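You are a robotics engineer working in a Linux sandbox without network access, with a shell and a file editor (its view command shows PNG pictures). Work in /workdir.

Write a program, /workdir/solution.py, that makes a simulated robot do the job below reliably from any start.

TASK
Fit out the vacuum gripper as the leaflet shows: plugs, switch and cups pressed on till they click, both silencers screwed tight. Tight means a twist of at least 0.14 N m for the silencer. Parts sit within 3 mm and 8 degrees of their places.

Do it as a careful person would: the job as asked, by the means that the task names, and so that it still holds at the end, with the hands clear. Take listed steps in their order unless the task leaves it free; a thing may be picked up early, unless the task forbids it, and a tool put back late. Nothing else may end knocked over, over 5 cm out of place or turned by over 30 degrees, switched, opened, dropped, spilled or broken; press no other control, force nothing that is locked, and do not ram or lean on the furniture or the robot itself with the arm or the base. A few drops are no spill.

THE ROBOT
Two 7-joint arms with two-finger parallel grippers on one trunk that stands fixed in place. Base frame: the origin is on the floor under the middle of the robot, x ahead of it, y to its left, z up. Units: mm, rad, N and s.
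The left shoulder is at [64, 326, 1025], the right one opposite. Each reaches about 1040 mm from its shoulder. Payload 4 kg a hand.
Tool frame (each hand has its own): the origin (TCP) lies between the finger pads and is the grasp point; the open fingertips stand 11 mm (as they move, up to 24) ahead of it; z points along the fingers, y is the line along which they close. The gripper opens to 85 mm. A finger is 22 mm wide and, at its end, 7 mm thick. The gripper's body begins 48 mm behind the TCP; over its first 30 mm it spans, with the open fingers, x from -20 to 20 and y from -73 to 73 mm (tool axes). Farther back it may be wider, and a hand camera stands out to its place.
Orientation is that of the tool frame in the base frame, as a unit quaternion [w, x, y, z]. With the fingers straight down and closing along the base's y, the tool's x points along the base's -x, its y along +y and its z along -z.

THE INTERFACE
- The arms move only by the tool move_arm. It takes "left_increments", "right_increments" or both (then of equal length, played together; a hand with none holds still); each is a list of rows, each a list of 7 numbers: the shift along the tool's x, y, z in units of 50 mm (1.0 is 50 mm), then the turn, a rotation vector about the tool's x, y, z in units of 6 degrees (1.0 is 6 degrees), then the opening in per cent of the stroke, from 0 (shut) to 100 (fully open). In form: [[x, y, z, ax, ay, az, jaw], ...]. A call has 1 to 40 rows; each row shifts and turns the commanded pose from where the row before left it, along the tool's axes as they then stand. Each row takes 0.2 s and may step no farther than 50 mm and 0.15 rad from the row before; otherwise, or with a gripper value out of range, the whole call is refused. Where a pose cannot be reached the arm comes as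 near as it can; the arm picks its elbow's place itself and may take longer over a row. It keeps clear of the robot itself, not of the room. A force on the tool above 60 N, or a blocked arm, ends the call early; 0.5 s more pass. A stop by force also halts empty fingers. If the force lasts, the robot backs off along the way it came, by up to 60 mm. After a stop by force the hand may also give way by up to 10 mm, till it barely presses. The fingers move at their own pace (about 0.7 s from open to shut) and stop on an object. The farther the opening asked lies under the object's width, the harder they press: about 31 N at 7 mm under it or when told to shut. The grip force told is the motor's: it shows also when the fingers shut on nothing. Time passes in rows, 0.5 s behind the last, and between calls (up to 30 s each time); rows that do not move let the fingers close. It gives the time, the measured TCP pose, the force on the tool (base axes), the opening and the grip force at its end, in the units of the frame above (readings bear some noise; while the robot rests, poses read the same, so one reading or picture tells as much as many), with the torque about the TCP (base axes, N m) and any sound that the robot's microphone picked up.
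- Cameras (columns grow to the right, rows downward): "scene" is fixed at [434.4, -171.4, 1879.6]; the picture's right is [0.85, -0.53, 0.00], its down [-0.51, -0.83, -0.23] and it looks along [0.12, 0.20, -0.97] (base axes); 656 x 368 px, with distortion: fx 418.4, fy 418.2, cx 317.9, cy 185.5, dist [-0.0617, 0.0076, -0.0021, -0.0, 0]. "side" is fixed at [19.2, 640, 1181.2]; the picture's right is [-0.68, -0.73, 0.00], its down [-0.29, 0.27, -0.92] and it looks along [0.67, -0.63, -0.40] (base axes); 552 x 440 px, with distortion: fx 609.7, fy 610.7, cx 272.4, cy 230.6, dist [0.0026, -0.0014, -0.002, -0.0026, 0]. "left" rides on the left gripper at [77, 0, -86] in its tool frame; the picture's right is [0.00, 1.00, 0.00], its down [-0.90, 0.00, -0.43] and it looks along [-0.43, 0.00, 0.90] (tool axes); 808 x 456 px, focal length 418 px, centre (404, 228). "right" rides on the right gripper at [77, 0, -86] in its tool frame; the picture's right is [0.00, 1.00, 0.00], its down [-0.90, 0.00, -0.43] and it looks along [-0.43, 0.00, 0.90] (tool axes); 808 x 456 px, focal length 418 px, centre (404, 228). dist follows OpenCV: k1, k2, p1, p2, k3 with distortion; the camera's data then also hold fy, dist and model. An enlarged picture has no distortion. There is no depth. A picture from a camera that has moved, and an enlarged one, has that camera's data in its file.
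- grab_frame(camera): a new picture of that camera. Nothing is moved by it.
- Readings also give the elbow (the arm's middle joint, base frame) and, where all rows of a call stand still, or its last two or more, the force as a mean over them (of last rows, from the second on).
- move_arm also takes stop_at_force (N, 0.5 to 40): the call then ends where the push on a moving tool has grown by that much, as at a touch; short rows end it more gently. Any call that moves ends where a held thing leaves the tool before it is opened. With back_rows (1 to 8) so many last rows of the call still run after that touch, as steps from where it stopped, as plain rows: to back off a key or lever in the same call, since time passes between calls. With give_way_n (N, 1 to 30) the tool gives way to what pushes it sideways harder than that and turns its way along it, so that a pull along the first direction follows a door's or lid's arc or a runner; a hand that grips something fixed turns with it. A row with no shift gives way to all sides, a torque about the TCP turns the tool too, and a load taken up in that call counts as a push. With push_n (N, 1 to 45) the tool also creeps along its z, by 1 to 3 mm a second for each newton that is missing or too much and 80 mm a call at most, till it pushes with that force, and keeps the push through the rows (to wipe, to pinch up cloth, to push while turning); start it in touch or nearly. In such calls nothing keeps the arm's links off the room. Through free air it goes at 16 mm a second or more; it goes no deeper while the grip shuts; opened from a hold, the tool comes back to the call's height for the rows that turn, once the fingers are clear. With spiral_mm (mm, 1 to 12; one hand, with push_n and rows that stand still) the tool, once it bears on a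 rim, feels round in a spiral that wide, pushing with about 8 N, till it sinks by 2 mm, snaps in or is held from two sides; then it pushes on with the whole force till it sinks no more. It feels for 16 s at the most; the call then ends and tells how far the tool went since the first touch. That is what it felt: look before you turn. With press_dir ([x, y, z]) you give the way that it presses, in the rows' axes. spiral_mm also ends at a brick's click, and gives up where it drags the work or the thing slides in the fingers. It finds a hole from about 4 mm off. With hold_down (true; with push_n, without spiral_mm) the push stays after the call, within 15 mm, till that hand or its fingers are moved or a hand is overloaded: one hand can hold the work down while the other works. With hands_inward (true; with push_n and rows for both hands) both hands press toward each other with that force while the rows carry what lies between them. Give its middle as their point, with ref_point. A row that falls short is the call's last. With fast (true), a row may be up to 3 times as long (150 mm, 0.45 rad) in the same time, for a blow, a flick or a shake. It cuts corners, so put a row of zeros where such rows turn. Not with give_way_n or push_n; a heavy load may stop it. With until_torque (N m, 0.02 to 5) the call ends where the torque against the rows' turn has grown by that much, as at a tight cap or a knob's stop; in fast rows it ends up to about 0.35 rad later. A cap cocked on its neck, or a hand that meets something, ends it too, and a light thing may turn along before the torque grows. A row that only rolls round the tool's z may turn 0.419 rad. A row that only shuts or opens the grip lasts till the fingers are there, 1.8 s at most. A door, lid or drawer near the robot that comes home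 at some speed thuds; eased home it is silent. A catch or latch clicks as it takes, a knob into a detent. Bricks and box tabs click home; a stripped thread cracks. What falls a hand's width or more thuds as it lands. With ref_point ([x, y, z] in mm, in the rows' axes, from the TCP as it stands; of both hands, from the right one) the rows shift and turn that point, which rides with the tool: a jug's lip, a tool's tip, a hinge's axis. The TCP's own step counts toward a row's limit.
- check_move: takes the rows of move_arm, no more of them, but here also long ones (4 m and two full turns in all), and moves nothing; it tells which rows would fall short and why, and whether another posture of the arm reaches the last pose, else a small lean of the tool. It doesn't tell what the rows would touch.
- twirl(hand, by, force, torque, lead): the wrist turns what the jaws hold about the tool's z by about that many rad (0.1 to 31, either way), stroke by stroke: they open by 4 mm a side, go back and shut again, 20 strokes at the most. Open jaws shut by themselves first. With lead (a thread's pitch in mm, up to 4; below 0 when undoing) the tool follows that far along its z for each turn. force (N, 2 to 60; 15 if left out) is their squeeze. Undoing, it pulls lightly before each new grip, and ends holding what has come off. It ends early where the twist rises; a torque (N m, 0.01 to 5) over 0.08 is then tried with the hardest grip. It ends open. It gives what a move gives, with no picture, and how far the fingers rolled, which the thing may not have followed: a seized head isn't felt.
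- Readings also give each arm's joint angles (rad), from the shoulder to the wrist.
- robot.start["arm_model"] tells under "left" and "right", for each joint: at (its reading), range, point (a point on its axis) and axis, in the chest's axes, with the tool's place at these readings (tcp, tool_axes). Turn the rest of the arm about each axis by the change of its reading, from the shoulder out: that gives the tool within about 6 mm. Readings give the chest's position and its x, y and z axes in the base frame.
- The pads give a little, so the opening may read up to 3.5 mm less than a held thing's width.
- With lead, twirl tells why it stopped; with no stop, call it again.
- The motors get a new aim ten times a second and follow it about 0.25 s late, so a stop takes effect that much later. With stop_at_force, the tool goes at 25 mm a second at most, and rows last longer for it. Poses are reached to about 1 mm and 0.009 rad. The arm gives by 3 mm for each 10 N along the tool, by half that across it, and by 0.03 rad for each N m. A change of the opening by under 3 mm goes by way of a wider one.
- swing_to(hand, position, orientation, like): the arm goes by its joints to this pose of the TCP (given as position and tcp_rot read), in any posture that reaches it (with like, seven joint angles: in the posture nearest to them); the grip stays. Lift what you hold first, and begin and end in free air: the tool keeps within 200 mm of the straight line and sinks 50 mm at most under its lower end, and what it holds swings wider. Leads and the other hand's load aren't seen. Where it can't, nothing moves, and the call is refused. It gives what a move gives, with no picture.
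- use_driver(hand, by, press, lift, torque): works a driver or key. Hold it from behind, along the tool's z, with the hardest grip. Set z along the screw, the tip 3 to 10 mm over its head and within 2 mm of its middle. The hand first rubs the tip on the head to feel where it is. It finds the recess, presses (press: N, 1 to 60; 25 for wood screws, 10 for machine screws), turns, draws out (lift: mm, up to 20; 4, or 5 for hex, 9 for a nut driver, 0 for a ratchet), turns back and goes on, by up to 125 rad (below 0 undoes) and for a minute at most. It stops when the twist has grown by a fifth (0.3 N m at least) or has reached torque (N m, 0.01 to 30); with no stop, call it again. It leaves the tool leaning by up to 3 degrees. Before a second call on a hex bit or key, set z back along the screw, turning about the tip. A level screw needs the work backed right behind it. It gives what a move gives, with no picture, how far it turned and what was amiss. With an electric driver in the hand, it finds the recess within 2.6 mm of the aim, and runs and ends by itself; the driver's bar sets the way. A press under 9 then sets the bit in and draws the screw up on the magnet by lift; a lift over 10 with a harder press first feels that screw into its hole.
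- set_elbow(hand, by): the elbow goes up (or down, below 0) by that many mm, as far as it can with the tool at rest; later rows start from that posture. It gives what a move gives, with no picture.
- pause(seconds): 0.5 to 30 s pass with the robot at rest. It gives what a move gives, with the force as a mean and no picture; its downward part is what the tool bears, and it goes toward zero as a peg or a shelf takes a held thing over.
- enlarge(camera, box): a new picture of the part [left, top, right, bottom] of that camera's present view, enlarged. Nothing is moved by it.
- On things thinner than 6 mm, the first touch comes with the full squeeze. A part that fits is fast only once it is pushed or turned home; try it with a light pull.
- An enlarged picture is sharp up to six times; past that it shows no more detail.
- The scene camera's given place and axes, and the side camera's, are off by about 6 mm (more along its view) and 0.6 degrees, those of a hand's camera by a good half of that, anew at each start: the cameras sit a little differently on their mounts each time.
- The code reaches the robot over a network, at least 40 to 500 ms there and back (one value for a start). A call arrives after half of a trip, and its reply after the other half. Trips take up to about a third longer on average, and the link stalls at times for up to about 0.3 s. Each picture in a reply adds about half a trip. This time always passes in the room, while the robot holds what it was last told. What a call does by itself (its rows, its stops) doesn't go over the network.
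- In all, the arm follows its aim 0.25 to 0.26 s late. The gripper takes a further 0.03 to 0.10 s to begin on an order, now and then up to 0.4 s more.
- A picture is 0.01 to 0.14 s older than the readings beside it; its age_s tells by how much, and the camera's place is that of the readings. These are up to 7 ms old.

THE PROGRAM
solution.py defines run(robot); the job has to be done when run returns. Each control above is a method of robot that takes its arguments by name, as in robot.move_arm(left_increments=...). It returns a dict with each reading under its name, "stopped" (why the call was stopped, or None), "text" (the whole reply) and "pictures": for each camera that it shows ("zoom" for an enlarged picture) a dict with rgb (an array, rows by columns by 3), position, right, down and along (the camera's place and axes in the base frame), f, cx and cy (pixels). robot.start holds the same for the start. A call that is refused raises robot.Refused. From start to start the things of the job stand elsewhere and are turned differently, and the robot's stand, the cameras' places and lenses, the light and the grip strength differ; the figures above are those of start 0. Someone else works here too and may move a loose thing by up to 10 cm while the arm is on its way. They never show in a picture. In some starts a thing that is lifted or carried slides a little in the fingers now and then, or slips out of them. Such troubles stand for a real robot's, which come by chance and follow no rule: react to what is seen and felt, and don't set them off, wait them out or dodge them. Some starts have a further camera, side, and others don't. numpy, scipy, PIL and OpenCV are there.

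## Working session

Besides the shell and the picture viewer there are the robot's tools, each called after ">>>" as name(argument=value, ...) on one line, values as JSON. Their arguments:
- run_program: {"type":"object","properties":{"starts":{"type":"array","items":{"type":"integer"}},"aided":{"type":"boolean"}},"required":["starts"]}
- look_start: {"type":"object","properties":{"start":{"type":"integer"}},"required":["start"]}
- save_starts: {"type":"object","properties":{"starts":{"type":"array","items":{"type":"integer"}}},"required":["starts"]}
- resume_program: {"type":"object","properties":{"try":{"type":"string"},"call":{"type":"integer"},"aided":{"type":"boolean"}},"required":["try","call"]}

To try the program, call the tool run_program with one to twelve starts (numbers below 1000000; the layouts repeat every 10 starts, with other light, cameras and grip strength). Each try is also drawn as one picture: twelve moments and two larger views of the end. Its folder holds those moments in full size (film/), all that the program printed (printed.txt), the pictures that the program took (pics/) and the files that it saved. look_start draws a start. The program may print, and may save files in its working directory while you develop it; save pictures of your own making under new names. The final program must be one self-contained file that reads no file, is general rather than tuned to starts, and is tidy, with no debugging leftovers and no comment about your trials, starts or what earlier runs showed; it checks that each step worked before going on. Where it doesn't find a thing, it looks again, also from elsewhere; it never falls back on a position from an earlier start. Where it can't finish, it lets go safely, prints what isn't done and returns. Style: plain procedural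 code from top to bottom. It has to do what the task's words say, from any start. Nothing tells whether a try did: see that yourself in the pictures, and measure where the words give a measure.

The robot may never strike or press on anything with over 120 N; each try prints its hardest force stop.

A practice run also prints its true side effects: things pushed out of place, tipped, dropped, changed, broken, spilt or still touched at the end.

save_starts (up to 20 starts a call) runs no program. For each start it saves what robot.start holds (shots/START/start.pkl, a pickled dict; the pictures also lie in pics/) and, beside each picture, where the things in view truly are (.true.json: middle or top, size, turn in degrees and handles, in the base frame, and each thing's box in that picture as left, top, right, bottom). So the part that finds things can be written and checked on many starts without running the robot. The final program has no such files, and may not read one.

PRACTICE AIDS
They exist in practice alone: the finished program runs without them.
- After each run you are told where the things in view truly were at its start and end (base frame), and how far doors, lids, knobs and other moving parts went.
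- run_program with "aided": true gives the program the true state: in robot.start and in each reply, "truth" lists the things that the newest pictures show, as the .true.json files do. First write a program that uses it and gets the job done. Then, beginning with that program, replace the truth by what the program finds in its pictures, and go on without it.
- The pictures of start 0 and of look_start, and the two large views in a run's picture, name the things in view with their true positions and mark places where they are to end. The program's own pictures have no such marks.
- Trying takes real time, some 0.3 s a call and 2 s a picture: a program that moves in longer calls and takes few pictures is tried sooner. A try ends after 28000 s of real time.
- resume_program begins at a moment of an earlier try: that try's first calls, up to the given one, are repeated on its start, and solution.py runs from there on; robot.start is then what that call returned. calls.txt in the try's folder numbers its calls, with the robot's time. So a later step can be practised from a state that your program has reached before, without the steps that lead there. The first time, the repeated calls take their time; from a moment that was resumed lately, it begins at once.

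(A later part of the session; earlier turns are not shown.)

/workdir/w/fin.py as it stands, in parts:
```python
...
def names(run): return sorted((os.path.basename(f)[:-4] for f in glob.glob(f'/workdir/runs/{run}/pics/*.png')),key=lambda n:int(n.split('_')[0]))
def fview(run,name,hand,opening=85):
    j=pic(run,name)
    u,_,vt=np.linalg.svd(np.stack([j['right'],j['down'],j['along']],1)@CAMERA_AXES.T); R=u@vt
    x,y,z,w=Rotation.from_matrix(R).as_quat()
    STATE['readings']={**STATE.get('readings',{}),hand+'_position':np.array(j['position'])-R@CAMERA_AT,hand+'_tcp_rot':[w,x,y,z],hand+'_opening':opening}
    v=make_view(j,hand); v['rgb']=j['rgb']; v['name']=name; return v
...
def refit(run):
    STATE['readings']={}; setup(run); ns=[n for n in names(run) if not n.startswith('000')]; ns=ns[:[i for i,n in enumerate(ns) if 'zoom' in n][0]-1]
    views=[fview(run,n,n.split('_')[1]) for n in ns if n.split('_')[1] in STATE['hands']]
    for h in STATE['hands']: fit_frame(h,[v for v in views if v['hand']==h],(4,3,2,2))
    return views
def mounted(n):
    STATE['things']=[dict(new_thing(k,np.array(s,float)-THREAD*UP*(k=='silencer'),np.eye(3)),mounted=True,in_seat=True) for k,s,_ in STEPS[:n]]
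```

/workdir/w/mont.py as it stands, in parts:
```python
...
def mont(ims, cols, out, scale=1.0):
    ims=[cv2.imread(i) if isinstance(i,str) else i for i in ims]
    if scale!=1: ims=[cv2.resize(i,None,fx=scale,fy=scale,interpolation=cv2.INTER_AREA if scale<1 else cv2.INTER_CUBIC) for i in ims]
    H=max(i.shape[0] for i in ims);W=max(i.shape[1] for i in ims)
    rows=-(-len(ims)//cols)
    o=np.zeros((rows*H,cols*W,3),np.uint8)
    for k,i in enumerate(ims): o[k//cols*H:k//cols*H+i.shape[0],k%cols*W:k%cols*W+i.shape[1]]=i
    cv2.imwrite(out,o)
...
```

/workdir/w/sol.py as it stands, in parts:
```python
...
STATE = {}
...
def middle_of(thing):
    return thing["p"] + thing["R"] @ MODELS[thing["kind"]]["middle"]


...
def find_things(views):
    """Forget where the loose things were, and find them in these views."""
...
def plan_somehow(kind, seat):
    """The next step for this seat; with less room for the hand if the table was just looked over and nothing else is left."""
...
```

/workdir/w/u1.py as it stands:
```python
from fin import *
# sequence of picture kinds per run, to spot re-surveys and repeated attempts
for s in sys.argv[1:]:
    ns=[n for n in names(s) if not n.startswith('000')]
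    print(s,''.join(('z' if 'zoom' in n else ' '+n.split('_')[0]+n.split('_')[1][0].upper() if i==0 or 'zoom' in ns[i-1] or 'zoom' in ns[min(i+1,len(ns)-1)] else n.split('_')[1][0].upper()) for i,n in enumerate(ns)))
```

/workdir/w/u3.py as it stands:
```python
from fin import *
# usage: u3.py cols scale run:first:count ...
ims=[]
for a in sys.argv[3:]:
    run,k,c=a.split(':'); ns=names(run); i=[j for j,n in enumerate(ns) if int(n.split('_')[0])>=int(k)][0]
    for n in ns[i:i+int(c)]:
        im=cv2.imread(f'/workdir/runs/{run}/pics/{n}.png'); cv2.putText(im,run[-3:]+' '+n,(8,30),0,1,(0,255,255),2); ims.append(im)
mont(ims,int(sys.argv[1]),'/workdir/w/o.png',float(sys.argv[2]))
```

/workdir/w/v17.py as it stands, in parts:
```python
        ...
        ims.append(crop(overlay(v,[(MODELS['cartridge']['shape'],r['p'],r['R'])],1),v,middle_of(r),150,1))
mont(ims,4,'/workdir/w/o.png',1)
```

>>> run_program(starts=[230,231,232,233,234,235,236,237,238,239])

```text
start 230: the program ran to its end; ended at 1520 s after 825 calls; force stops 0; side effects: none; picture: runs/031_start230/film.png
truly, at the start (base frame, mm): spacer sleeve middle [688.0, 297.0, 755.0], turned 65.0 degrees; spacer sleeve middle [630.0, 328.0, 755.0], turned 55.0 degrees; spacer sleeve middle [607.0, -173.0, 755.0], turned 137.0 degrees; spacer sleeve middle [516.0, 10.0, 755.0], turned -23.0 degrees; pump cartridge middle [581.0, 74.0, 766.0], turned 176.0 degrees; locating pin middle [848.0, 184.0, 763.0], turned 99.0 degrees; pump cartridge middle [588.0, 268.0, 766.0], turned 94.0 degrees; locating pin middle [593.0, 8.0, 763.0], turned -176.0 degrees; suction cup middle [579.0, 202.0, 757.0], turned 97.0 degrees; suction cup middle [533.0, 308.0, 757.0], turned -68.0 degrees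; suction cup middle [554.0, -262.0, 757.0], turned -148.0 degrees; suction cup middle [697.0, -416.0, 757.0], turned -175.0 degrees; silencer middle [565.0, 129.0, 762.0], turned -55.0 degrees; blanking plug middle [927.0, -241.0, 755.0], turned -15.0 degrees; silencer middle [603.0, -119.0, 762.0], turned 178.0 degrees; blanking plug middle [568.0, -489.0, 755.0], turned 109.0 degrees
truly, at the end (base frame, mm): spacer sleeve middle [772.0, 65.0, 805.0], turned 34.0 degrees; spacer sleeve middle [668.0, -135.0, 805.0], turned 10.0 degrees; spacer sleeve middle [772.0, -136.0, 805.0], turned 135.0 degrees; spacer sleeve middle [668.0, 64.0, 805.0], turned -24.0 degrees; pump cartridge middle [768.0, 10.0, 816.0], turned 176.0 degrees; locating pin middle [720.0, -139.0, 813.0], turned 85.0 degrees; pump cartridge middle [768.0, -51.0, 816.0], turned 94.0 degrees; locating pin middle [720.0, 69.0, 813.0], turned -161.0 degrees; suction cup middle [772.0, 65.0, 837.0], turned 52.0 degrees; suction cup middle [668.0, 65.0, 837.0], turned -98.0 degrees; suction cup middle [772.0, -135.0, 837.0], turned -148.0 degrees; suction cup middle [668.0, -135.0, 837.0], turned -146.0 degrees; silencer middle [768.0, -50.0, 826.0], turned -40.0 degrees; blanking plug middle [670.0, -85.0, 807.0], turned -15.0 degrees; silencer middle [768.0, 10.0, 826.0], turned -167.0 degrees; blanking plug middle [718.0, 10.0, 807.0], turned -176.0 degrees
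Done.

start 231: the program ran to its end; ended at 1338 s after 748 calls; force stops 0; side effects: none; picture: runs/031_start231/film.png
truly, at the start (base frame, mm): spacer sleeve middle [713.0, -454.0, 755.0], turned -177.0 degrees; spacer sleeve middle [732.0, -172.0, 755.0], turned 10.0 degrees; spacer sleeve middle [202.0, -604.0, 755.0], turned -165.0 degrees; spacer sleeve middle [212.0, -753.0, 755.0], turned -21.0 degrees; pump cartridge middle [757.0, -375.0, 766.0], turned -174.0 degrees; locating pin middle [411.0, -370.0, 763.0], turned -120.0 degrees; pump cartridge middle [642.0, -539.0, 766.0], turned 45.0 degrees; locating pin middle [544.0, -213.0, 763.0], turned 142.0 degrees; suction cup middle [377.0, -432.0, 757.0], turned 138.0 degrees; suction cup middle [616.0, -176.0, 757.0], turned -50.0 degrees; suction cup middle [333.0, -499.0, 757.0], turned -12.0 degrees; suction cup middle [311.0, -410.0, 757.0], turned 16.0 degrees; silencer middle [801.0, -314.0, 762.0], turned -1.0 degrees; blanking plug middle [145.0, -678.0, 755.0], turned 37.0 degrees; silencer middle [251.0, -458.0, 762.0], turned 112.0 degrees; blanking plug middle [439.0, -774.0, 755.0], turned -63.0 degrees
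truly, at the end (base frame, mm): spacer sleeve middle [627.0, -465.0, 805.0], turned -162.0 degrees; spacer sleeve middle [554.0, -391.0, 805.0], turned 116.0 degrees; spacer sleeve middle [412.0, -532.0, 805.0], turned 180.0 degrees; spacer sleeve middle [486.0, -606.0, 805.0], turned 25.0 degrees; pump cartridge middle [543.0, -543.0, 816.0], turned 157.0 degrees; locating pin middle [593.0, -425.0, 813.0], turned -135.0 degrees; pump cartridge middle [585.0, -501.0, 816.0], turned 44.0 degrees; locating pin middle [446.0, -572.0, 813.0], turned 96.0 degrees; suction cup middle [627.0, -465.0, 837.0], turned 138.0 degrees; suction cup middle [554.0, -391.0, 837.0], turned -65.0 degrees; suction cup middle [486.0, -606.0, 837.0], turned -12.0 degrees; suction cup middle [412.0, -532.0, 837.0], turned 2.0 degrees; silencer middle [585.0, -501.0, 826.0], turned -16.0 degrees; blanking plug middle [550.0, -465.0, 807.0], turned 53.0 degrees; silencer middle [543.0, -543.0, 826.0], turned 113.0 degrees; blanking plug middle [449.0, -499.0, 807.0], turned -49.0 degrees
Done.

start 232: the program ran to its end; ended at 1426 s after 849 calls; force stops 0; side effects: none; picture: runs/031_start232/film.png
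truly, at the start (base frame, mm): spacer sleeve middle [773.0, 308.0, 755.0], turned 21.0 degrees; spacer sleeve middle [542.0, 278.0, 755.0], turned 0.0 degrees; spacer sleeve middle [578.0, -294.0, 755.0], turned 124.0 degrees; spacer sleeve middle [664.0, -442.0, 755.0], turned -94.0 degrees; pump cartridge middle [758.0, 190.0, 772.0], turned -134.0 degrees; locating pin middle [519.0, -12.0, 763.0], turned 87.0 degrees; pump cartridge middle [616.0, 344.0, 766.0], turned 85.0 degrees; locating pin middle [601.0, 264.0, 763.0], turned 90.0 degrees; suction cup middle [605.0, 57.0, 757.0], turned 75.0 degrees; suction cup middle [620.0, -65.0, 757.0], turned -116.0 degrees; suction cup middle [720.0, -415.0, 757.0], turned 77.0 degrees; suction cup middle [542.0, -177.0, 757.0], turned 38.0 degrees; silencer middle [539.0, 70.0, 762.0], turned 49.0 degrees; blanking plug middle [629.0, 8.0, 755.0], turned 95.0 degrees; silencer middle [805.0, -366.0, 762.0], turned 57.0 degrees; blanking plug middle [612.0, -379.0, 755.0], turned 6.0 degrees
truly, at the end (base frame, mm): spacer sleeve middle [772.0, 65.0, 805.0], turned -9.0 degrees; spacer sleeve middle [668.0, 65.0, 805.0], turned -30.0 degrees; spacer sleeve middle [772.0, -136.0, 805.0], turned 139.0 degrees; spacer sleeve middle [668.0, -135.0, 805.0], turned -65.0 degrees; pump cartridge middle [768.0, 10.0, 816.0], turned -150.0 degrees; locating pin middle [720.0, 69.0, 813.0], turned 102.0 degrees; pump cartridge middle [768.0, -50.0, 816.0], turned 25.0 degrees; locating pin middle [720.0, -140.0, 813.0], turned 75.0 degrees; suction cup middle [772.0, 65.0, 837.0], turned 75.0 degrees; suction cup middle [772.0, -135.0, 837.0], turned -115.0 degrees; suction cup middle [668.0, -135.0, 837.0], turned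 92.0 degrees; suction cup middle [668.0, 65.0, 837.0], turned 53.0 degrees; silencer middle [768.0, 10.0, 826.0], turned 49.0 degrees; blanking plug middle [670.0, -85.0, 807.0], turned 111.0 degrees; silencer middle [768.0, -50.0, 826.0], turned 72.0 degrees; blanking plug middle [718.0, 10.0, 807.0], turned -83.0 degrees
Done.

start 233: the program ran to its end; ended at 1266 s after 736 calls; force stops 0; side effects: none; picture: runs/031_start233/film.png
truly, at the start (base frame, mm): spacer sleeve middle [595.0, 175.0, 755.0], turned -68.0 degrees; spacer sleeve middle [807.0, 174.0, 755.0], turned -21.0 degrees; spacer sleeve middle [597.0, -133.0, 755.0], turned 159.0 degrees; spacer sleeve middle [530.0, -263.0, 755.0], turned -131.0 degrees; pump cartridge middle [537.0, 21.0, 766.0], turned -179.0 degrees; locating pin middle [558.0, -67.0, 763.0], turned -145.0 degrees; pump cartridge middle [602.0, 98.0, 766.0], turned -7.0 degrees; locating pin middle [641.0, 274.0, 763.0], turned -173.0 degrees; suction cup middle [567.0, -202.0, 757.0], turned 108.0 degrees; suction cup middle [589.0, 43.0, 757.0], turned 125.0 degrees; suction cup middle [820.0, -405.0, 757.0], turned 147.0 degrees; suction cup middle [554.0, -320.0, 757.0], turned -154.0 degrees; silencer middle [545.0, 210.0, 762.0], turned -105.0 degrees; blanking plug middle [663.0, -462.0, 755.0], turned -70.0 degrees; silencer middle [571.0, -513.0, 762.0], turned -107.0 degrees; blanking plug middle [570.0, -416.0, 755.0], turned 80.0 degrees
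truly, at the end (base frame, mm): spacer sleeve middle [668.0, 15.0, 805.0], turned -84.0 degrees; spacer sleeve middle [772.0, 15.0, 805.0], turned -36.0 degrees; spacer sleeve middle [772.0, -185.0, 805.0], turned 160.0 degrees; spacer sleeve middle [668.0, -185.0, 805.0], turned -132.0 degrees; pump cartridge middle [768.0, -100.0, 816.0], turned 179.0 degrees; locating pin middle [720.0, 19.0, 813.0], turned -145.0 degrees; pump cartridge middle [768.0, -40.0, 816.0], turned -38.0 degrees; locating pin middle [720.0, -189.0, 813.0], turned 157.0 degrees; suction cup middle [772.0, -185.0, 837.0], turned 108.0 degrees; suction cup middle [772.0, 15.0, 837.0], turned 125.0 degrees; suction cup middle [668.0, -185.0, 837.0], turned 162.0 degrees; suction cup middle [668.0, 15.0, 837.0], turned -124.0 degrees; silencer middle [768.0, -40.0, 826.0], turned -135.0 degrees; blanking plug middle [670.0, -135.0, 807.0], turned -101.0 degrees; silencer middle [768.0, -100.0, 826.0], turned 105.0 degrees; blanking plug middle [718.0, -40.0, 807.0], turned 140.0 degrees
Done.

start 234: the program ran to its end; ended at 1240 s after 677 calls; force stops 0; side effects: none; picture: runs/031_start234/film.png
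truly, at the start (base frame, mm): spacer sleeve middle [712.0, -186.0, 755.0], turned -2.0 degrees; spacer sleeve middle [889.0, -466.0, 755.0], turned -61.0 degrees; spacer sleeve middle [535.0, -736.0, 755.0], turned 28.0 degrees; spacer sleeve middle [442.0, -532.0, 755.0], turned 22.0 degrees; pump cartridge middle [544.0, -423.0, 766.0], turned -10.0 degrees; locating pin middle [766.0, -463.0, 763.0], turned -2.0 degrees; pump cartridge middle [565.0, -328.0, 766.0], turned -59.0 degrees; locating pin middle [792.0, -373.0, 769.0], turned 106.0 degrees; suction cup middle [646.0, -305.0, 757.0], turned -70.0 degrees; suction cup middle [501.0, -510.0, 757.0], turned -149.0 degrees; suction cup middle [408.0, -837.0, 757.0], turned 21.0 degrees; suction cup middle [387.0, -573.0, 757.0], turned 47.0 degrees; silencer middle [783.0, -280.0, 762.0], turned 144.0 degrees; blanking plug middle [435.0, -469.0, 755.0], turned -85.0 degrees; silencer middle [514.0, -847.0, 762.0], turned -109.0 degrees; blanking plug middle [327.0, -527.0, 755.0], turned -95.0 degrees
truly, at the end (base frame, mm): spacer sleeve middle [659.0, -427.0, 805.0], turned -33.0 degrees; spacer sleeve middle [518.0, -568.0, 805.0], turned -76.0 degrees; spacer sleeve middle [592.0, -641.0, 805.0], turned 25.0 degrees; spacer sleeve middle [733.0, -500.0, 805.0], turned 53.0 degrees; pump cartridge middle [691.0, -536.0, 816.0], turned -10.0 degrees; locating pin middle [699.0, -460.0, 813.0], turned -47.0 degrees; pump cartridge middle [650.0, -578.0, 816.0], turned -89.0 degrees; locating pin middle [552.0, -607.0, 813.0], turned 76.0 degrees; suction cup middle [733.0, -500.0, 837.0], turned -85.0 degrees; suction cup middle [592.0, -641.0, 837.0], turned -151.0 degrees; suction cup middle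 [518.0, -568.0, 838.0], turned 50.0 degrees; suction cup middle [660.0, -426.0, 837.0], turned 63.0 degrees; silencer middle [692.0, -536.0, 826.0], turned 129.0 degrees; blanking plug middle [555.0, -534.0, 807.0], turned -85.0 degrees; silencer middle [649.0, -578.0, 826.0], turned -92.0 degrees; blanking plug middle [656.0, -501.0, 807.0], turned -80.0 degrees
Done.

start 235: the program ran to its end; ended at 2016 s after 911 calls; force stops 0; side effects: none; picture: runs/031_start235/film.png
truly, at the start (base frame, mm): spacer sleeve middle [384.0, -365.0, 755.0], turned 104.0 degrees; spacer sleeve middle [549.0, -180.0, 755.0], turned -89.0 degrees; spacer sleeve middle [155.0, -661.0, 755.0], turned 99.0 degrees; spacer sleeve middle [251.0, -831.0, 755.0], turned 169.0 degrees; pump cartridge middle [646.0, -114.0, 766.0], turned -111.0 degrees; locating pin middle [525.0, -265.0, 763.0], turned 15.0 degrees; pump cartridge middle [609.0, -164.0, 747.0], turned -39.0 degrees; locating pin middle [709.0, -312.0, 746.0], turned -130.0 degrees; suction cup middle [270.0, -508.0, 757.0], turned -41.0 degrees; suction cup middle [653.0, -412.0, 757.0], turned -1.0 degrees; suction cup middle [423.0, -403.0, 757.0], turned 148.0 degrees; suction cup middle [515.0, -714.0, 757.0], turned 141.0 degrees; silencer middle [703.0, -355.0, 762.0], turned -29.0 degrees; blanking plug middle [320.0, -465.0, 755.0], turned 114.0 degrees; silencer middle [367.0, -787.0, 762.0], turned 118.0 degrees; blanking plug middle [260.0, -719.0, 755.0], turned 143.0 degrees
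truly, at the end (base frame, mm): spacer sleeve middle [627.0, -465.0, 805.0], turned 104.0 degrees; spacer sleeve middle [554.0, -391.0, 805.0], turned -104.0 degrees; spacer sleeve middle [412.0, -533.0, 805.0], turned 53.0 degrees; spacer sleeve middle [485.0, -606.0, 805.0], turned -147.0 degrees; pump cartridge middle [586.0, -501.0, 816.0], turned -111.0 degrees; locating pin middle [593.0, -425.0, 813.0], turned -16.0 degrees; pump cartridge middle [543.0, -543.0, 816.0], turned 138.0 degrees; locating pin middle [446.0, -572.0, 813.0], turned 84.0 degrees; suction cup middle [412.0, -532.0, 837.0], turned -26.0 degrees; suction cup middle [627.0, -465.0, 837.0], turned -55.0 degrees; suction cup middle [554.0, -391.0, 837.0], turned 164.0 degrees; suction cup middle [486.0, -606.0, 837.0], turned 156.0 degrees; silencer middle [585.0, -501.0, 826.0], turned -46.0 degrees; blanking plug middle [449.0, -499.0, 807.0], turned 115.0 degrees; silencer middle [543.0, -543.0, 826.0], turned 148.0 degrees; blanking plug middle [550.0, -465.0, 807.0], turned -172.0 degrees
Done.

start 236: the program ran to its end; ended at 1184 s after 709 calls; force stops 0; side effects: none; picture: runs/031_start236/film.png
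truly, at the start (base frame, mm): spacer sleeve middle [430.0, -438.0, 755.0], turned 99.0 degrees; spacer sleeve middle [535.0, -274.0, 755.0], turned 158.0 degrees; spacer sleeve middle [368.0, -856.0, 755.0], turned -126.0 degrees; spacer sleeve middle [343.0, -756.0, 755.0], turned -83.0 degrees; pump cartridge middle [731.0, -439.0, 766.0], turned 113.0 degrees; locating pin middle [510.0, -680.0, 763.0], turned -133.0 degrees; pump cartridge middle [282.0, -478.0, 766.0], turned 38.0 degrees; locating pin middle [385.0, -414.0, 763.0], turned -3.0 degrees; suction cup middle [638.0, -352.0, 757.0], turned 29.0 degrees; suction cup middle [483.0, -327.0, 757.0], turned 10.0 degrees; suction cup middle [74.0, -818.0, 757.0], turned 128.0 degrees; suction cup middle [383.0, -499.0, 757.0], turned 77.0 degrees; silencer middle [645.0, -453.0, 762.0], turned -87.0 degrees; blanking plug middle [249.0, -503.0, 755.0], turned 0.0 degrees; silencer middle [301.0, -896.0, 762.0], turned 21.0 degrees; blanking plug middle [253.0, -649.0, 755.0], turned 86.0 degrees
truly, at the end (base frame, mm): spacer sleeve middle [521.0, -570.0, 805.0], turned 129.0 degrees; spacer sleeve middle [448.0, -498.0, 805.0], turned 127.0 degrees; spacer sleeve middle [306.0, -639.0, 805.0], turned -110.0 degrees; spacer sleeve middle [379.0, -712.0, 805.0], turned -9.0 degrees; pump cartridge middle [437.0, -649.0, 816.0], turned 84.0 degrees; locating pin middle [487.0, -531.0, 813.0], turned -115.0 degrees; pump cartridge middle [479.0, -607.0, 816.0], turned 38.0 degrees; locating pin middle [340.0, -678.0, 813.0], turned -34.0 degrees; suction cup middle [448.0, -497.0, 837.0], turned -1.0 degrees; suction cup middle [380.0, -712.0, 837.0], turned -35.0 degrees; suction cup middle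 [306.0, -639.0, 837.0], turned 172.0 degrees; suction cup middle [521.0, -571.0, 837.0], turned 107.0 degrees; silencer middle [479.0, -607.0, 826.0], turned -102.0 degrees; blanking plug middle [444.0, -571.0, 807.0], turned 15.0 degrees; silencer middle [437.0, -649.0, 826.0], turned 37.0 degrees; blanking plug middle [343.0, -605.0, 807.0], turned 41.0 degrees
Done.

start 237: the program ran to its end; ended at 1252 s after 675 calls; force stops 0; side effects: none; picture: runs/031_start237/film.png
truly, at the start (base frame, mm): spacer sleeve middle [637.0, -200.0, 755.0], turned 45.0 degrees; spacer sleeve middle [465.0, -279.0, 755.0], turned 9.0 degrees; spacer sleeve middle [376.0, -555.0, 755.0], turned -179.0 degrees; spacer sleeve middle [173.0, -715.0, 755.0], turned -156.0 degrees; pump cartridge middle [599.0, -374.0, 766.0], turned 159.0 degrees; locating pin middle [391.0, -484.0, 763.0], turned 117.0 degrees; pump cartridge middle [390.0, -409.0, 766.0], turned -23.0 degrees; locating pin middle [826.0, -350.0, 763.0], turned -10.0 degrees; suction cup middle [446.0, -395.0, 757.0], turned -123.0 degrees; suction cup middle [583.0, -244.0, 757.0], turned 123.0 degrees; suction cup middle [472.0, -704.0, 757.0], turned -11.0 degrees; suction cup middle [328.0, -398.0, 757.0], turned -80.0 degrees; silencer middle [646.0, -125.0, 762.0], turned 117.0 degrees; blanking plug middle [366.0, -803.0, 755.0], turned -42.0 degrees; silencer middle [237.0, -587.0, 762.0], turned -46.0 degrees; blanking plug middle [295.0, -859.0, 755.0], turned 145.0 degrees
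truly, at the end (base frame, mm): spacer sleeve middle [486.0, -606.0, 805.0], turned 0.0 degrees; spacer sleeve middle [627.0, -465.0, 805.0], turned 9.0 degrees; spacer sleeve middle [553.0, -391.0, 805.0], turned 136.0 degrees; spacer sleeve middle [412.0, -533.0, 805.0], turned -111.0 degrees; pump cartridge middle [585.0, -500.0, 816.0], turned 99.0 degrees; locating pin middle [593.0, -425.0, 813.0], turned 132.0 degrees; pump cartridge middle [543.0, -543.0, 816.0], turned -38.0 degrees; locating pin middle [446.0, -572.0, 813.0], turned -41.0 degrees; suction cup middle [627.0, -465.0, 837.0], turned -122.0 degrees; suction cup middle [554.0, -391.0, 837.0], turned 108.0 degrees; suction cup middle [486.0, -606.0, 837.0], turned 4.0 degrees; suction cup middle [412.0, -532.0, 837.0], turned -95.0 degrees; silencer middle [543.0, -543.0, 826.0], turned 102.0 degrees; blanking plug middle [449.0, -499.0, 807.0], turned -12.0 degrees; silencer middle [585.0, -501.0, 826.0], turned -1.0 degrees; blanking plug middle [550.0, -465.0, 807.0], turned -170.0 degrees
Done.

start 238: the program ran to its end; ended at 1443 s after 676 calls; force stops 0; side effects: none; picture: runs/031_start238/film.png
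truly, at the start (base frame, mm): spacer sleeve middle [542.0, -270.0, 755.0], turned 15.0 degrees; spacer sleeve middle [618.0, -549.0, 755.0], turned 33.0 degrees; spacer sleeve middle [132.0, -655.0, 755.0], turned 143.0 degrees; spacer sleeve middle [398.0, -803.0, 755.0], turned 55.0 degrees; pump cartridge middle [409.0, -480.0, 766.0], turned 76.0 degrees; locating pin middle [634.0, -305.0, 763.0], turned -143.0 degrees; pump cartridge middle [557.0, -422.0, 772.0], turned 75.0 degrees; locating pin middle [332.0, -608.0, 763.0], turned -150.0 degrees; suction cup middle [344.0, -491.0, 757.0], turned 98.0 degrees; suction cup middle [722.0, -368.0, 757.0], turned -99.0 degrees; suction cup middle [253.0, -643.0, 757.0], turned -70.0 degrees; suction cup middle [200.0, -765.0, 757.0], turned 137.0 degrees; silencer middle [439.0, -377.0, 762.0], turned -172.0 degrees; blanking plug middle [317.0, -891.0, 755.0], turned 87.0 degrees; silencer middle [135.0, -908.0, 762.0], turned -150.0 degrees; blanking plug middle [264.0, -722.0, 761.0], turned -171.0 degrees
truly, at the end (base frame, mm): spacer sleeve middle [483.0, -533.0, 805.0], turned -16.0 degrees; spacer sleeve middle [557.0, -606.0, 805.0], turned 48.0 degrees; spacer sleeve middle [341.0, -674.0, 805.0], turned 172.0 degrees; spacer sleeve middle [415.0, -747.0, 805.0], turned 114.0 degrees; pump cartridge middle [514.0, -642.0, 816.0], turned 76.0 degrees; locating pin middle [375.0, -713.0, 813.0], turned -113.0 degrees; pump cartridge middle [472.0, -684.0, 816.0], turned 45.0 degrees; locating pin middle [523.0, -566.0, 813.0], turned -131.0 degrees; suction cup middle [556.0, -606.0, 837.0], turned 98.0 degrees; suction cup middle [483.0, -532.0, 837.0], turned -39.0 degrees; suction cup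 middle [415.0, -747.0, 837.0], turned -56.0 degrees; suction cup middle [342.0, -674.0, 837.0], turned 168.0 degrees; silencer middle [515.0, -642.0, 826.0], turned 158.0 degrees; blanking plug middle [479.0, -607.0, 807.0], turned 116.0 degrees; silencer middle [472.0, -684.0, 826.0], turned -105.0 degrees; blanking plug middle [378.0, -640.0, 807.0], turned -156.0 degrees
Done.

start 239: the program ran to its end; ended at 1273 s after 738 calls; force stops 0; side effects: none; picture: runs/031_start239/film.png
truly, at the start (base frame, mm): spacer sleeve middle [649.0, -611.0, 755.0], turned -99.0 degrees; spacer sleeve middle [743.0, -194.0, 755.0], turned 33.0 degrees; spacer sleeve middle [341.0, -475.0, 755.0], turned 142.0 degrees; spacer sleeve middle [358.0, -853.0, 755.0], turned 7.0 degrees; pump cartridge middle [857.0, -303.0, 766.0], turned 76.0 degrees; locating pin middle [550.0, -370.0, 763.0], turned 102.0 degrees; pump cartridge middle [782.0, -401.0, 766.0], turned 78.0 degrees; locating pin middle [581.0, -345.0, 763.0], turned 44.0 degrees; suction cup middle [653.0, -198.0, 757.0], turned -80.0 degrees; suction cup middle [442.0, -445.0, 757.0], turned -116.0 degrees; suction cup middle [395.0, -505.0, 757.0], turned -58.0 degrees; suction cup middle [478.0, -345.0, 757.0], turned -10.0 degrees; silencer middle [666.0, -123.0, 762.0], turned -55.0 degrees; blanking plug middle [475.0, -692.0, 755.0], turned 164.0 degrees; silencer middle [311.0, -586.0, 762.0], turned -117.0 degrees; blanking plug middle [624.0, -405.0, 755.0], turned -88.0 degrees
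truly, at the end (base frame, mm): spacer sleeve middle [663.0, -500.0, 805.0], turned -68.0 degrees; spacer sleeve middle [589.0, -426.0, 805.0], turned 105.0 degrees; spacer sleeve middle [521.0, -641.0, 805.0], turned 143.0 degrees; spacer sleeve middle [448.0, -568.0, 805.0], turned 37.0 degrees; locating pin middle [628.0, -460.0, 813.0], turned 87.0 degrees; pump cartridge middle [621.0, -536.0, 816.0], turned 64.0 degrees; locating pin middle [481.0, -607.0, 813.0], turned 15.0 degrees; suction cup middle [643.0, -430.0, 755.0], turned 59.0 degrees; suction cup middle [663.0, -500.0, 837.0], turned -116.0 degrees; suction cup middle [521.0, -641.0, 837.0], turned -58.0 degrees; suction cup middle [589.0, -426.0, 837.0], turned -26.0 degrees; silencer middle [578.0, -578.0, 826.0], turned 2.0 degrees; blanking plug middle [484.0, -534.0, 807.0], turned -166.0 degrees; silencer middle [621.0, -536.0, 826.0], turned -101.0 degrees; blanking plug middle [585.0, -501.0, 807.0], turned -149.0 degrees; vacuum switch middle [531.0, -493.0, 810.0], turned -135.0 degrees
Not done: cup
```

```bash
cd /workdir/w; python3 u1.py $(cd ../runs; ls -d 031_*); cat > v23.py <<'E'
from fin import *
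ims=[]
for s in range(230,240):
    run=f'031_start{s}'
    im=cv2.imread(f'/workdir/runs/{run}/film.png'); ns=[n for n in names(run) if 'zoom' in n]
    best=None
    for n in ns[-14:]:
        a=cv2.imread(f'/workdir/runs/{run}/pics/{n}.png').astype(int); g=((a[...,1]>a[...,2]+30)&(a[...,1]>a[...,0]+10)).sum()
        if g>2500 or best is None: best=n
    im=cv2.imread(f'/workdir/runs/{run}/pics/{best}.png'); cv2.putText(im,f'{s} {best} (last {ns[-1]})',(8,30),0,1,(0,255,255),2); ims.append(im)
mont(ims,4,'/workdir/w/o.png',0.55)
E
python3 v23.py
```

```text
031_start230  010RRRRLLLLLLLRRRRRRRRRRRRRRL 123Rzzzz 152Rzzz 177Rzzzz 214Rzzz 238Rzzz 261Rzzzz 299Lzzzz 326Lzzzz 356Lzzzz 385Lzzzz 418Lzzzzzz 523Lzzzzzz 633Lzzzz 664Rzzzz 693Rzzzz 729Lzzzz 755Lzzzz 791Rzzzz 817Lzzzz 854Rzzzz
031_start231  011RRRRRRRRRRRR 067Rzzzz 111Rzzzz 143Rzzzz 177Rzzzz 222Rzzzz 268Rzzzz 305Rzzzz 340Rzzzzzz 428Rzzzzzz 513Rzzzz 541Rzzzz 578Rzzzz 616Rzzzz 652Rzzzz 688Rzzzz 726Rzzzz 766Rzzzz
031_start232  009RRRRLLLLLLLRRRRR 081Rzzzz 115Rzzzz 154Rzzz 176Rzzzz 216Lzzzz 243Lzzzzz 323Rzzzz 353Lzzzz 384Lzzzz 416Lzzzzzz 528Rzzzzzz 650Lzzzz 681Rzzzz 710Lzzzz 743Rzzzz 772Lzzzz 799Rzzzz 837Rzzzz 873Rzzzz
031_start233  010RRRRLLLLLLRRRRRR 079Rzzzz 116Rzzzz 154Rzzzz 184Rzzzz 216Rzzzz 247Rzzzz 276Rzzzz 305Rzzzzzz 418Rzzzzzzz 552Lzzzz 581Rzzzz 608Rzzzz 635Rzzzz 666Rzzzz 689Rzzzz 727Rzzzz 763Rzzzz
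031_start234  010RRRRRRRRRRRR 063Rzzzz 092Rzzzz 119Rzzzz 157Rzzzz 189Rzzzz 218Rzzzz 251Rzzzz 279Rzzzzzz 363Rzzzzzz 447Rzzzz 477Rzzzz 506Rzzzz 537Rzzzz 575Rzzzz 601Rzzzz 641Rzzzz 680Rzzzz
031_start235  011RRRRRRRRRRRR 066Rzzzz 096Rzzzz 123Rzzzz 158Rzzzz 188Rzzz 212R 216Rzz 231RRRRRRRR 260Rzzz 283Rzzzz 315Rzzzz 343Rzz 357RRRRRRRR 385Rzzz 406Rz 412RRRRRRRRRRRRRRRRRR 473Rzzz 496Rzzzz 526Rzzzzzz 611Rzzzzzz 685Rzzzz 712Rzzzz 740Rzzzz 771Rzzzz 809Rzz 822RRRRRRRR 848Rzzzz 886Rzzzz 912Rzzzz 939Rzzzz
031_start236  009RRRRRRRRRRRR 063Rzzzz 096Rzzzz 132Rzzz 160Rzzz 185Rzzzz 222Rzzzz 261Rzzzz 300Rzzzz 332Rzzzz 365Rzzzzzz 442Rzzzzzz 522Rzzzz 548Rzzzz 583Rzzzz 609Rzzzz 636Rzzzz 663Rzzzz 700Rzzzz 734Rzzzz
031_start237  011RRRRRRRRRRRR 067Rzzzz 097Rzzzz 128Rzzzz 164Rzzzz 190Rzzzz 219Rzzzz 256Rzzzz 291Rzzzzzz 379Rzzzzzz 462Rzzzz 494Rzzzz 530Rzzzz 566Rzzzz 603Rzzzz 630Rzzzz 660Rzzzz 699Rzzzz
031_start238  011RRRRRRRRRRRRRRRRRRRRRR 107Rzzzz 141Rzzzz 167Rzzz 190Rzzzz 227Rzzzz 254Rzzzz 286Rzzzz 314Rzzzz 342Rzzzzzz 418Rzzzzzz 502Rzzzz 529Rzzzz 560Rzzzz 587Rzzzz 613Rzzzz 648Rzzzz 681Rzzzz 709Rzzzz
031_start239  011RRRRRRRRRRRR 066Rzzzz 111Rzzzz 140Rzzzz 178Rzzzz 207Rzzzz 242Rzzzz 277Rzzzz 310Rzzzzzz 396Rzzzzzz 481Rzzzz 516Rzzzz 560Rzzzz 597Rzzzz 633Rzzzz 666Rzzzz 700Rzzzz 732Rzzz 748RRRRRRRRRRRRRRRR
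```

View /workdir/w/o.png

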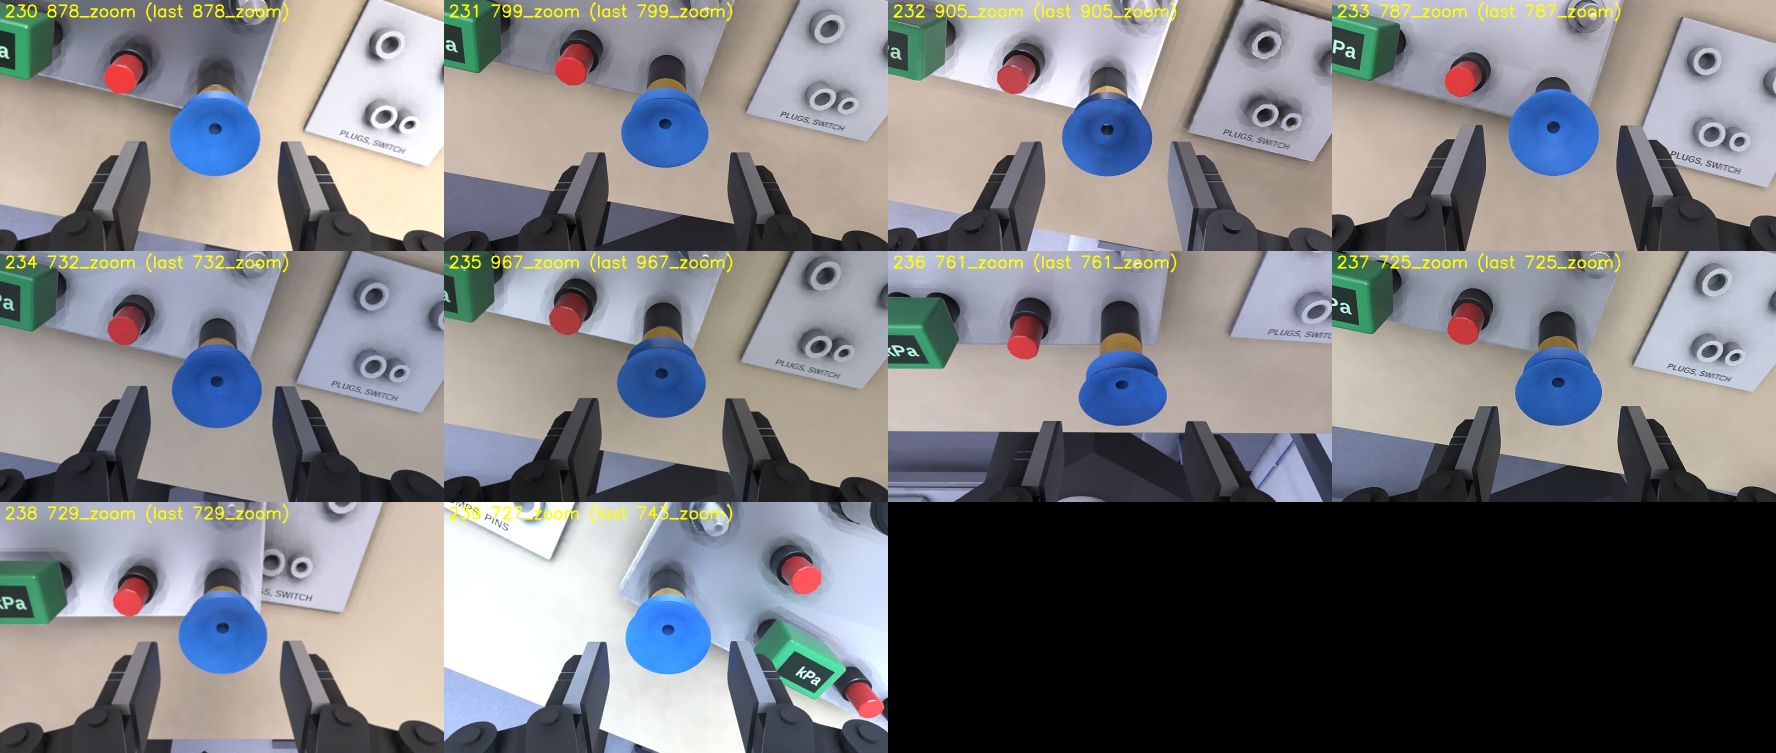

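View /workdir/runs/031_start239/film.png

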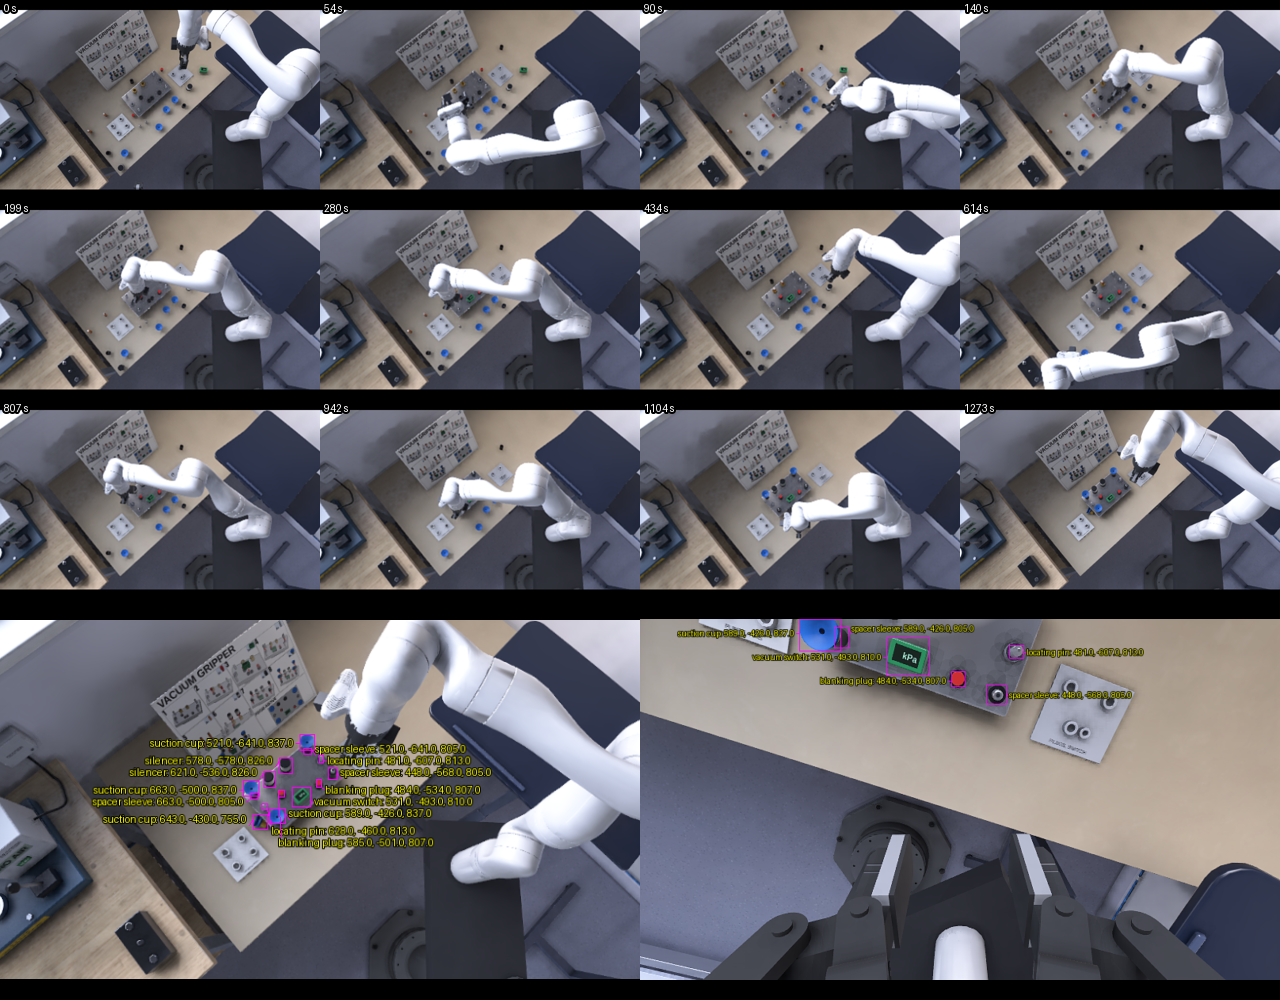

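```bash
cd /workdir/w; python3 u3.py 6 0.36 031_start239:732:6 031_start235:216:4 031_start235:343:4 031_start235:809:4 031_start232:245:6 031_start233:420:4 031_start235:406:2; cat > v24.py <<'E'
from fin import *
run='031_start239'; refit(run); mounted(16); STATE['busy']='right'
views=[fview(run,n,'right') for n in names(run) if int(n[:3])>=748]
find_things(views)
for t in STATE['things'][16:]: print(t['kind'],middle_of(t),t['R'][:,2],round(t['score'],2),t['sight'],t['leaning'])
pickle.dump(STATE['things'],open('t239.pkl','wb'))
STATE['fresh']=True; t0=time.time(); print(plan_somehow('cup',np.array([100,-52,30.])),time.time()-t0)
E
timeout 150 python3 v24.py
```

```text
leaflet [ 52.6  255.02  82.58] [-0. -0.  1.] 0.9 2.9078071083505863 False
left nest [-234.96  -38.29  -38.05] [ 0. -0.  1.] 0.76 7.511111111111111 False
right nest [234.91 -39.29 -38.05] [-0. -0.  1.] 0.66 5.877777777777777 False
cup [-135.02  -10.42  -34.79] [-0.42  0.86  0.27] 0.62 3.4528264939457074 False
None 10.051848411560059
```

View /workdir/w/o.png

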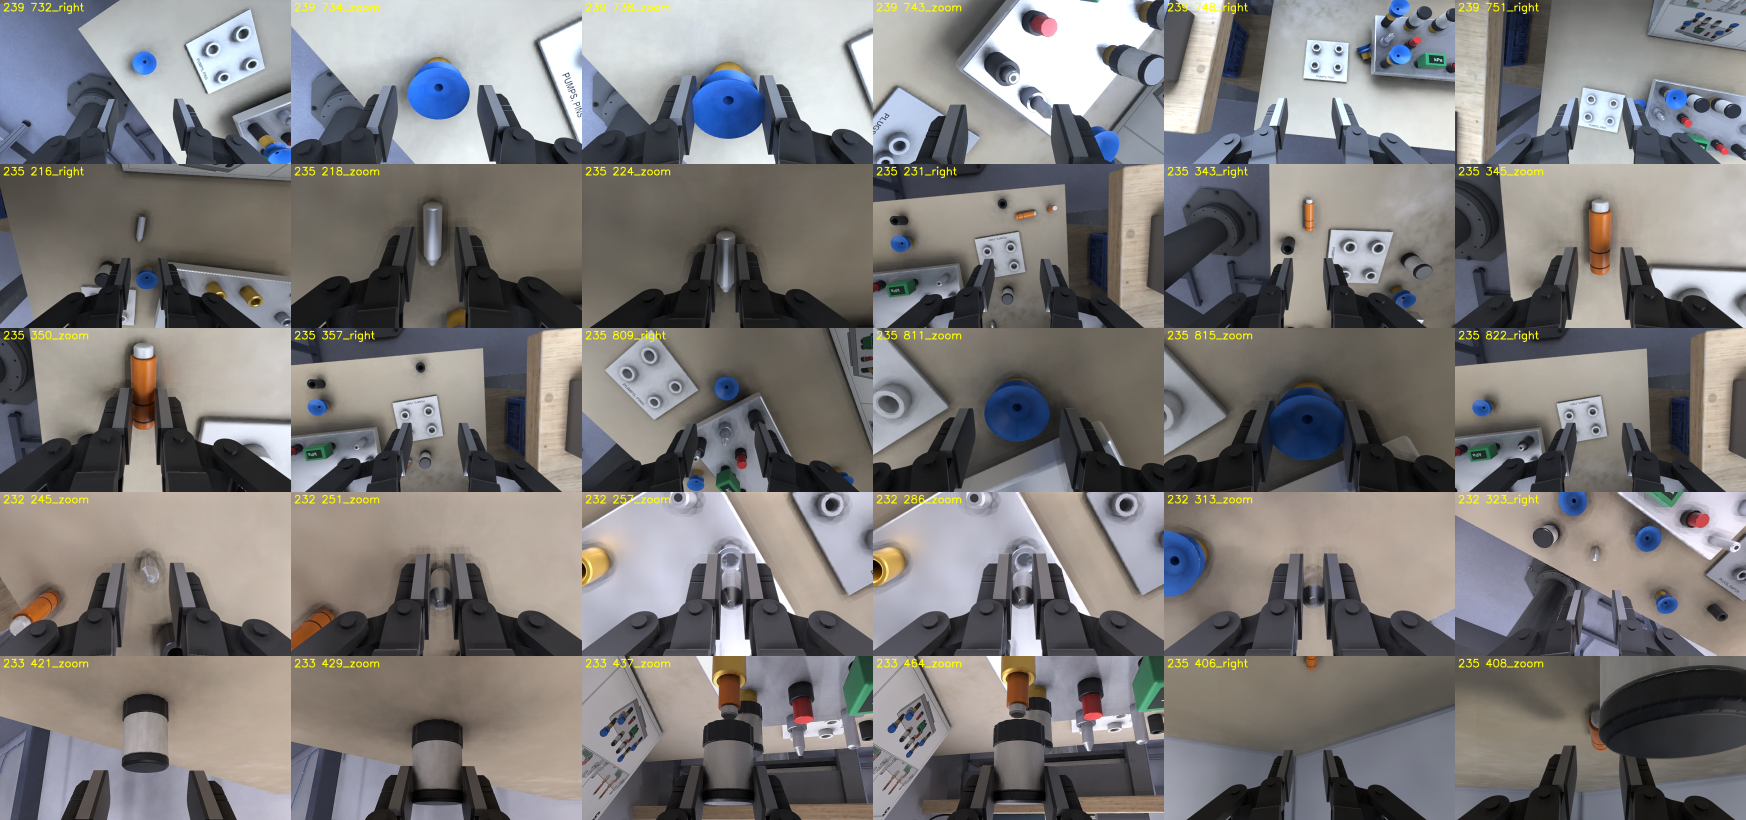

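```bash
cd /workdir; cmp solution.py w/solution_v9.py && echo "solution.py is the tested build"; grep -nE "open\(|pickle|truth|TEST|imwrite|debug|start [0-9]" solution.py; grep -nE "^import|^from|print\(" solution.py; python3 -c "import ast;ast.parse(open('solution.py').read());print('parses')"
```

```text
solution.py is the tested build
7:import itertools
9:import cv2
10:import numpy as np
11:from scipy.spatial.transform import Rotation
2044:            print("Had to break off:", repr(error))
2045:    print("Not done: " + ", ".join(step[0] for step in steps) if steps else "Done.")
parses
```

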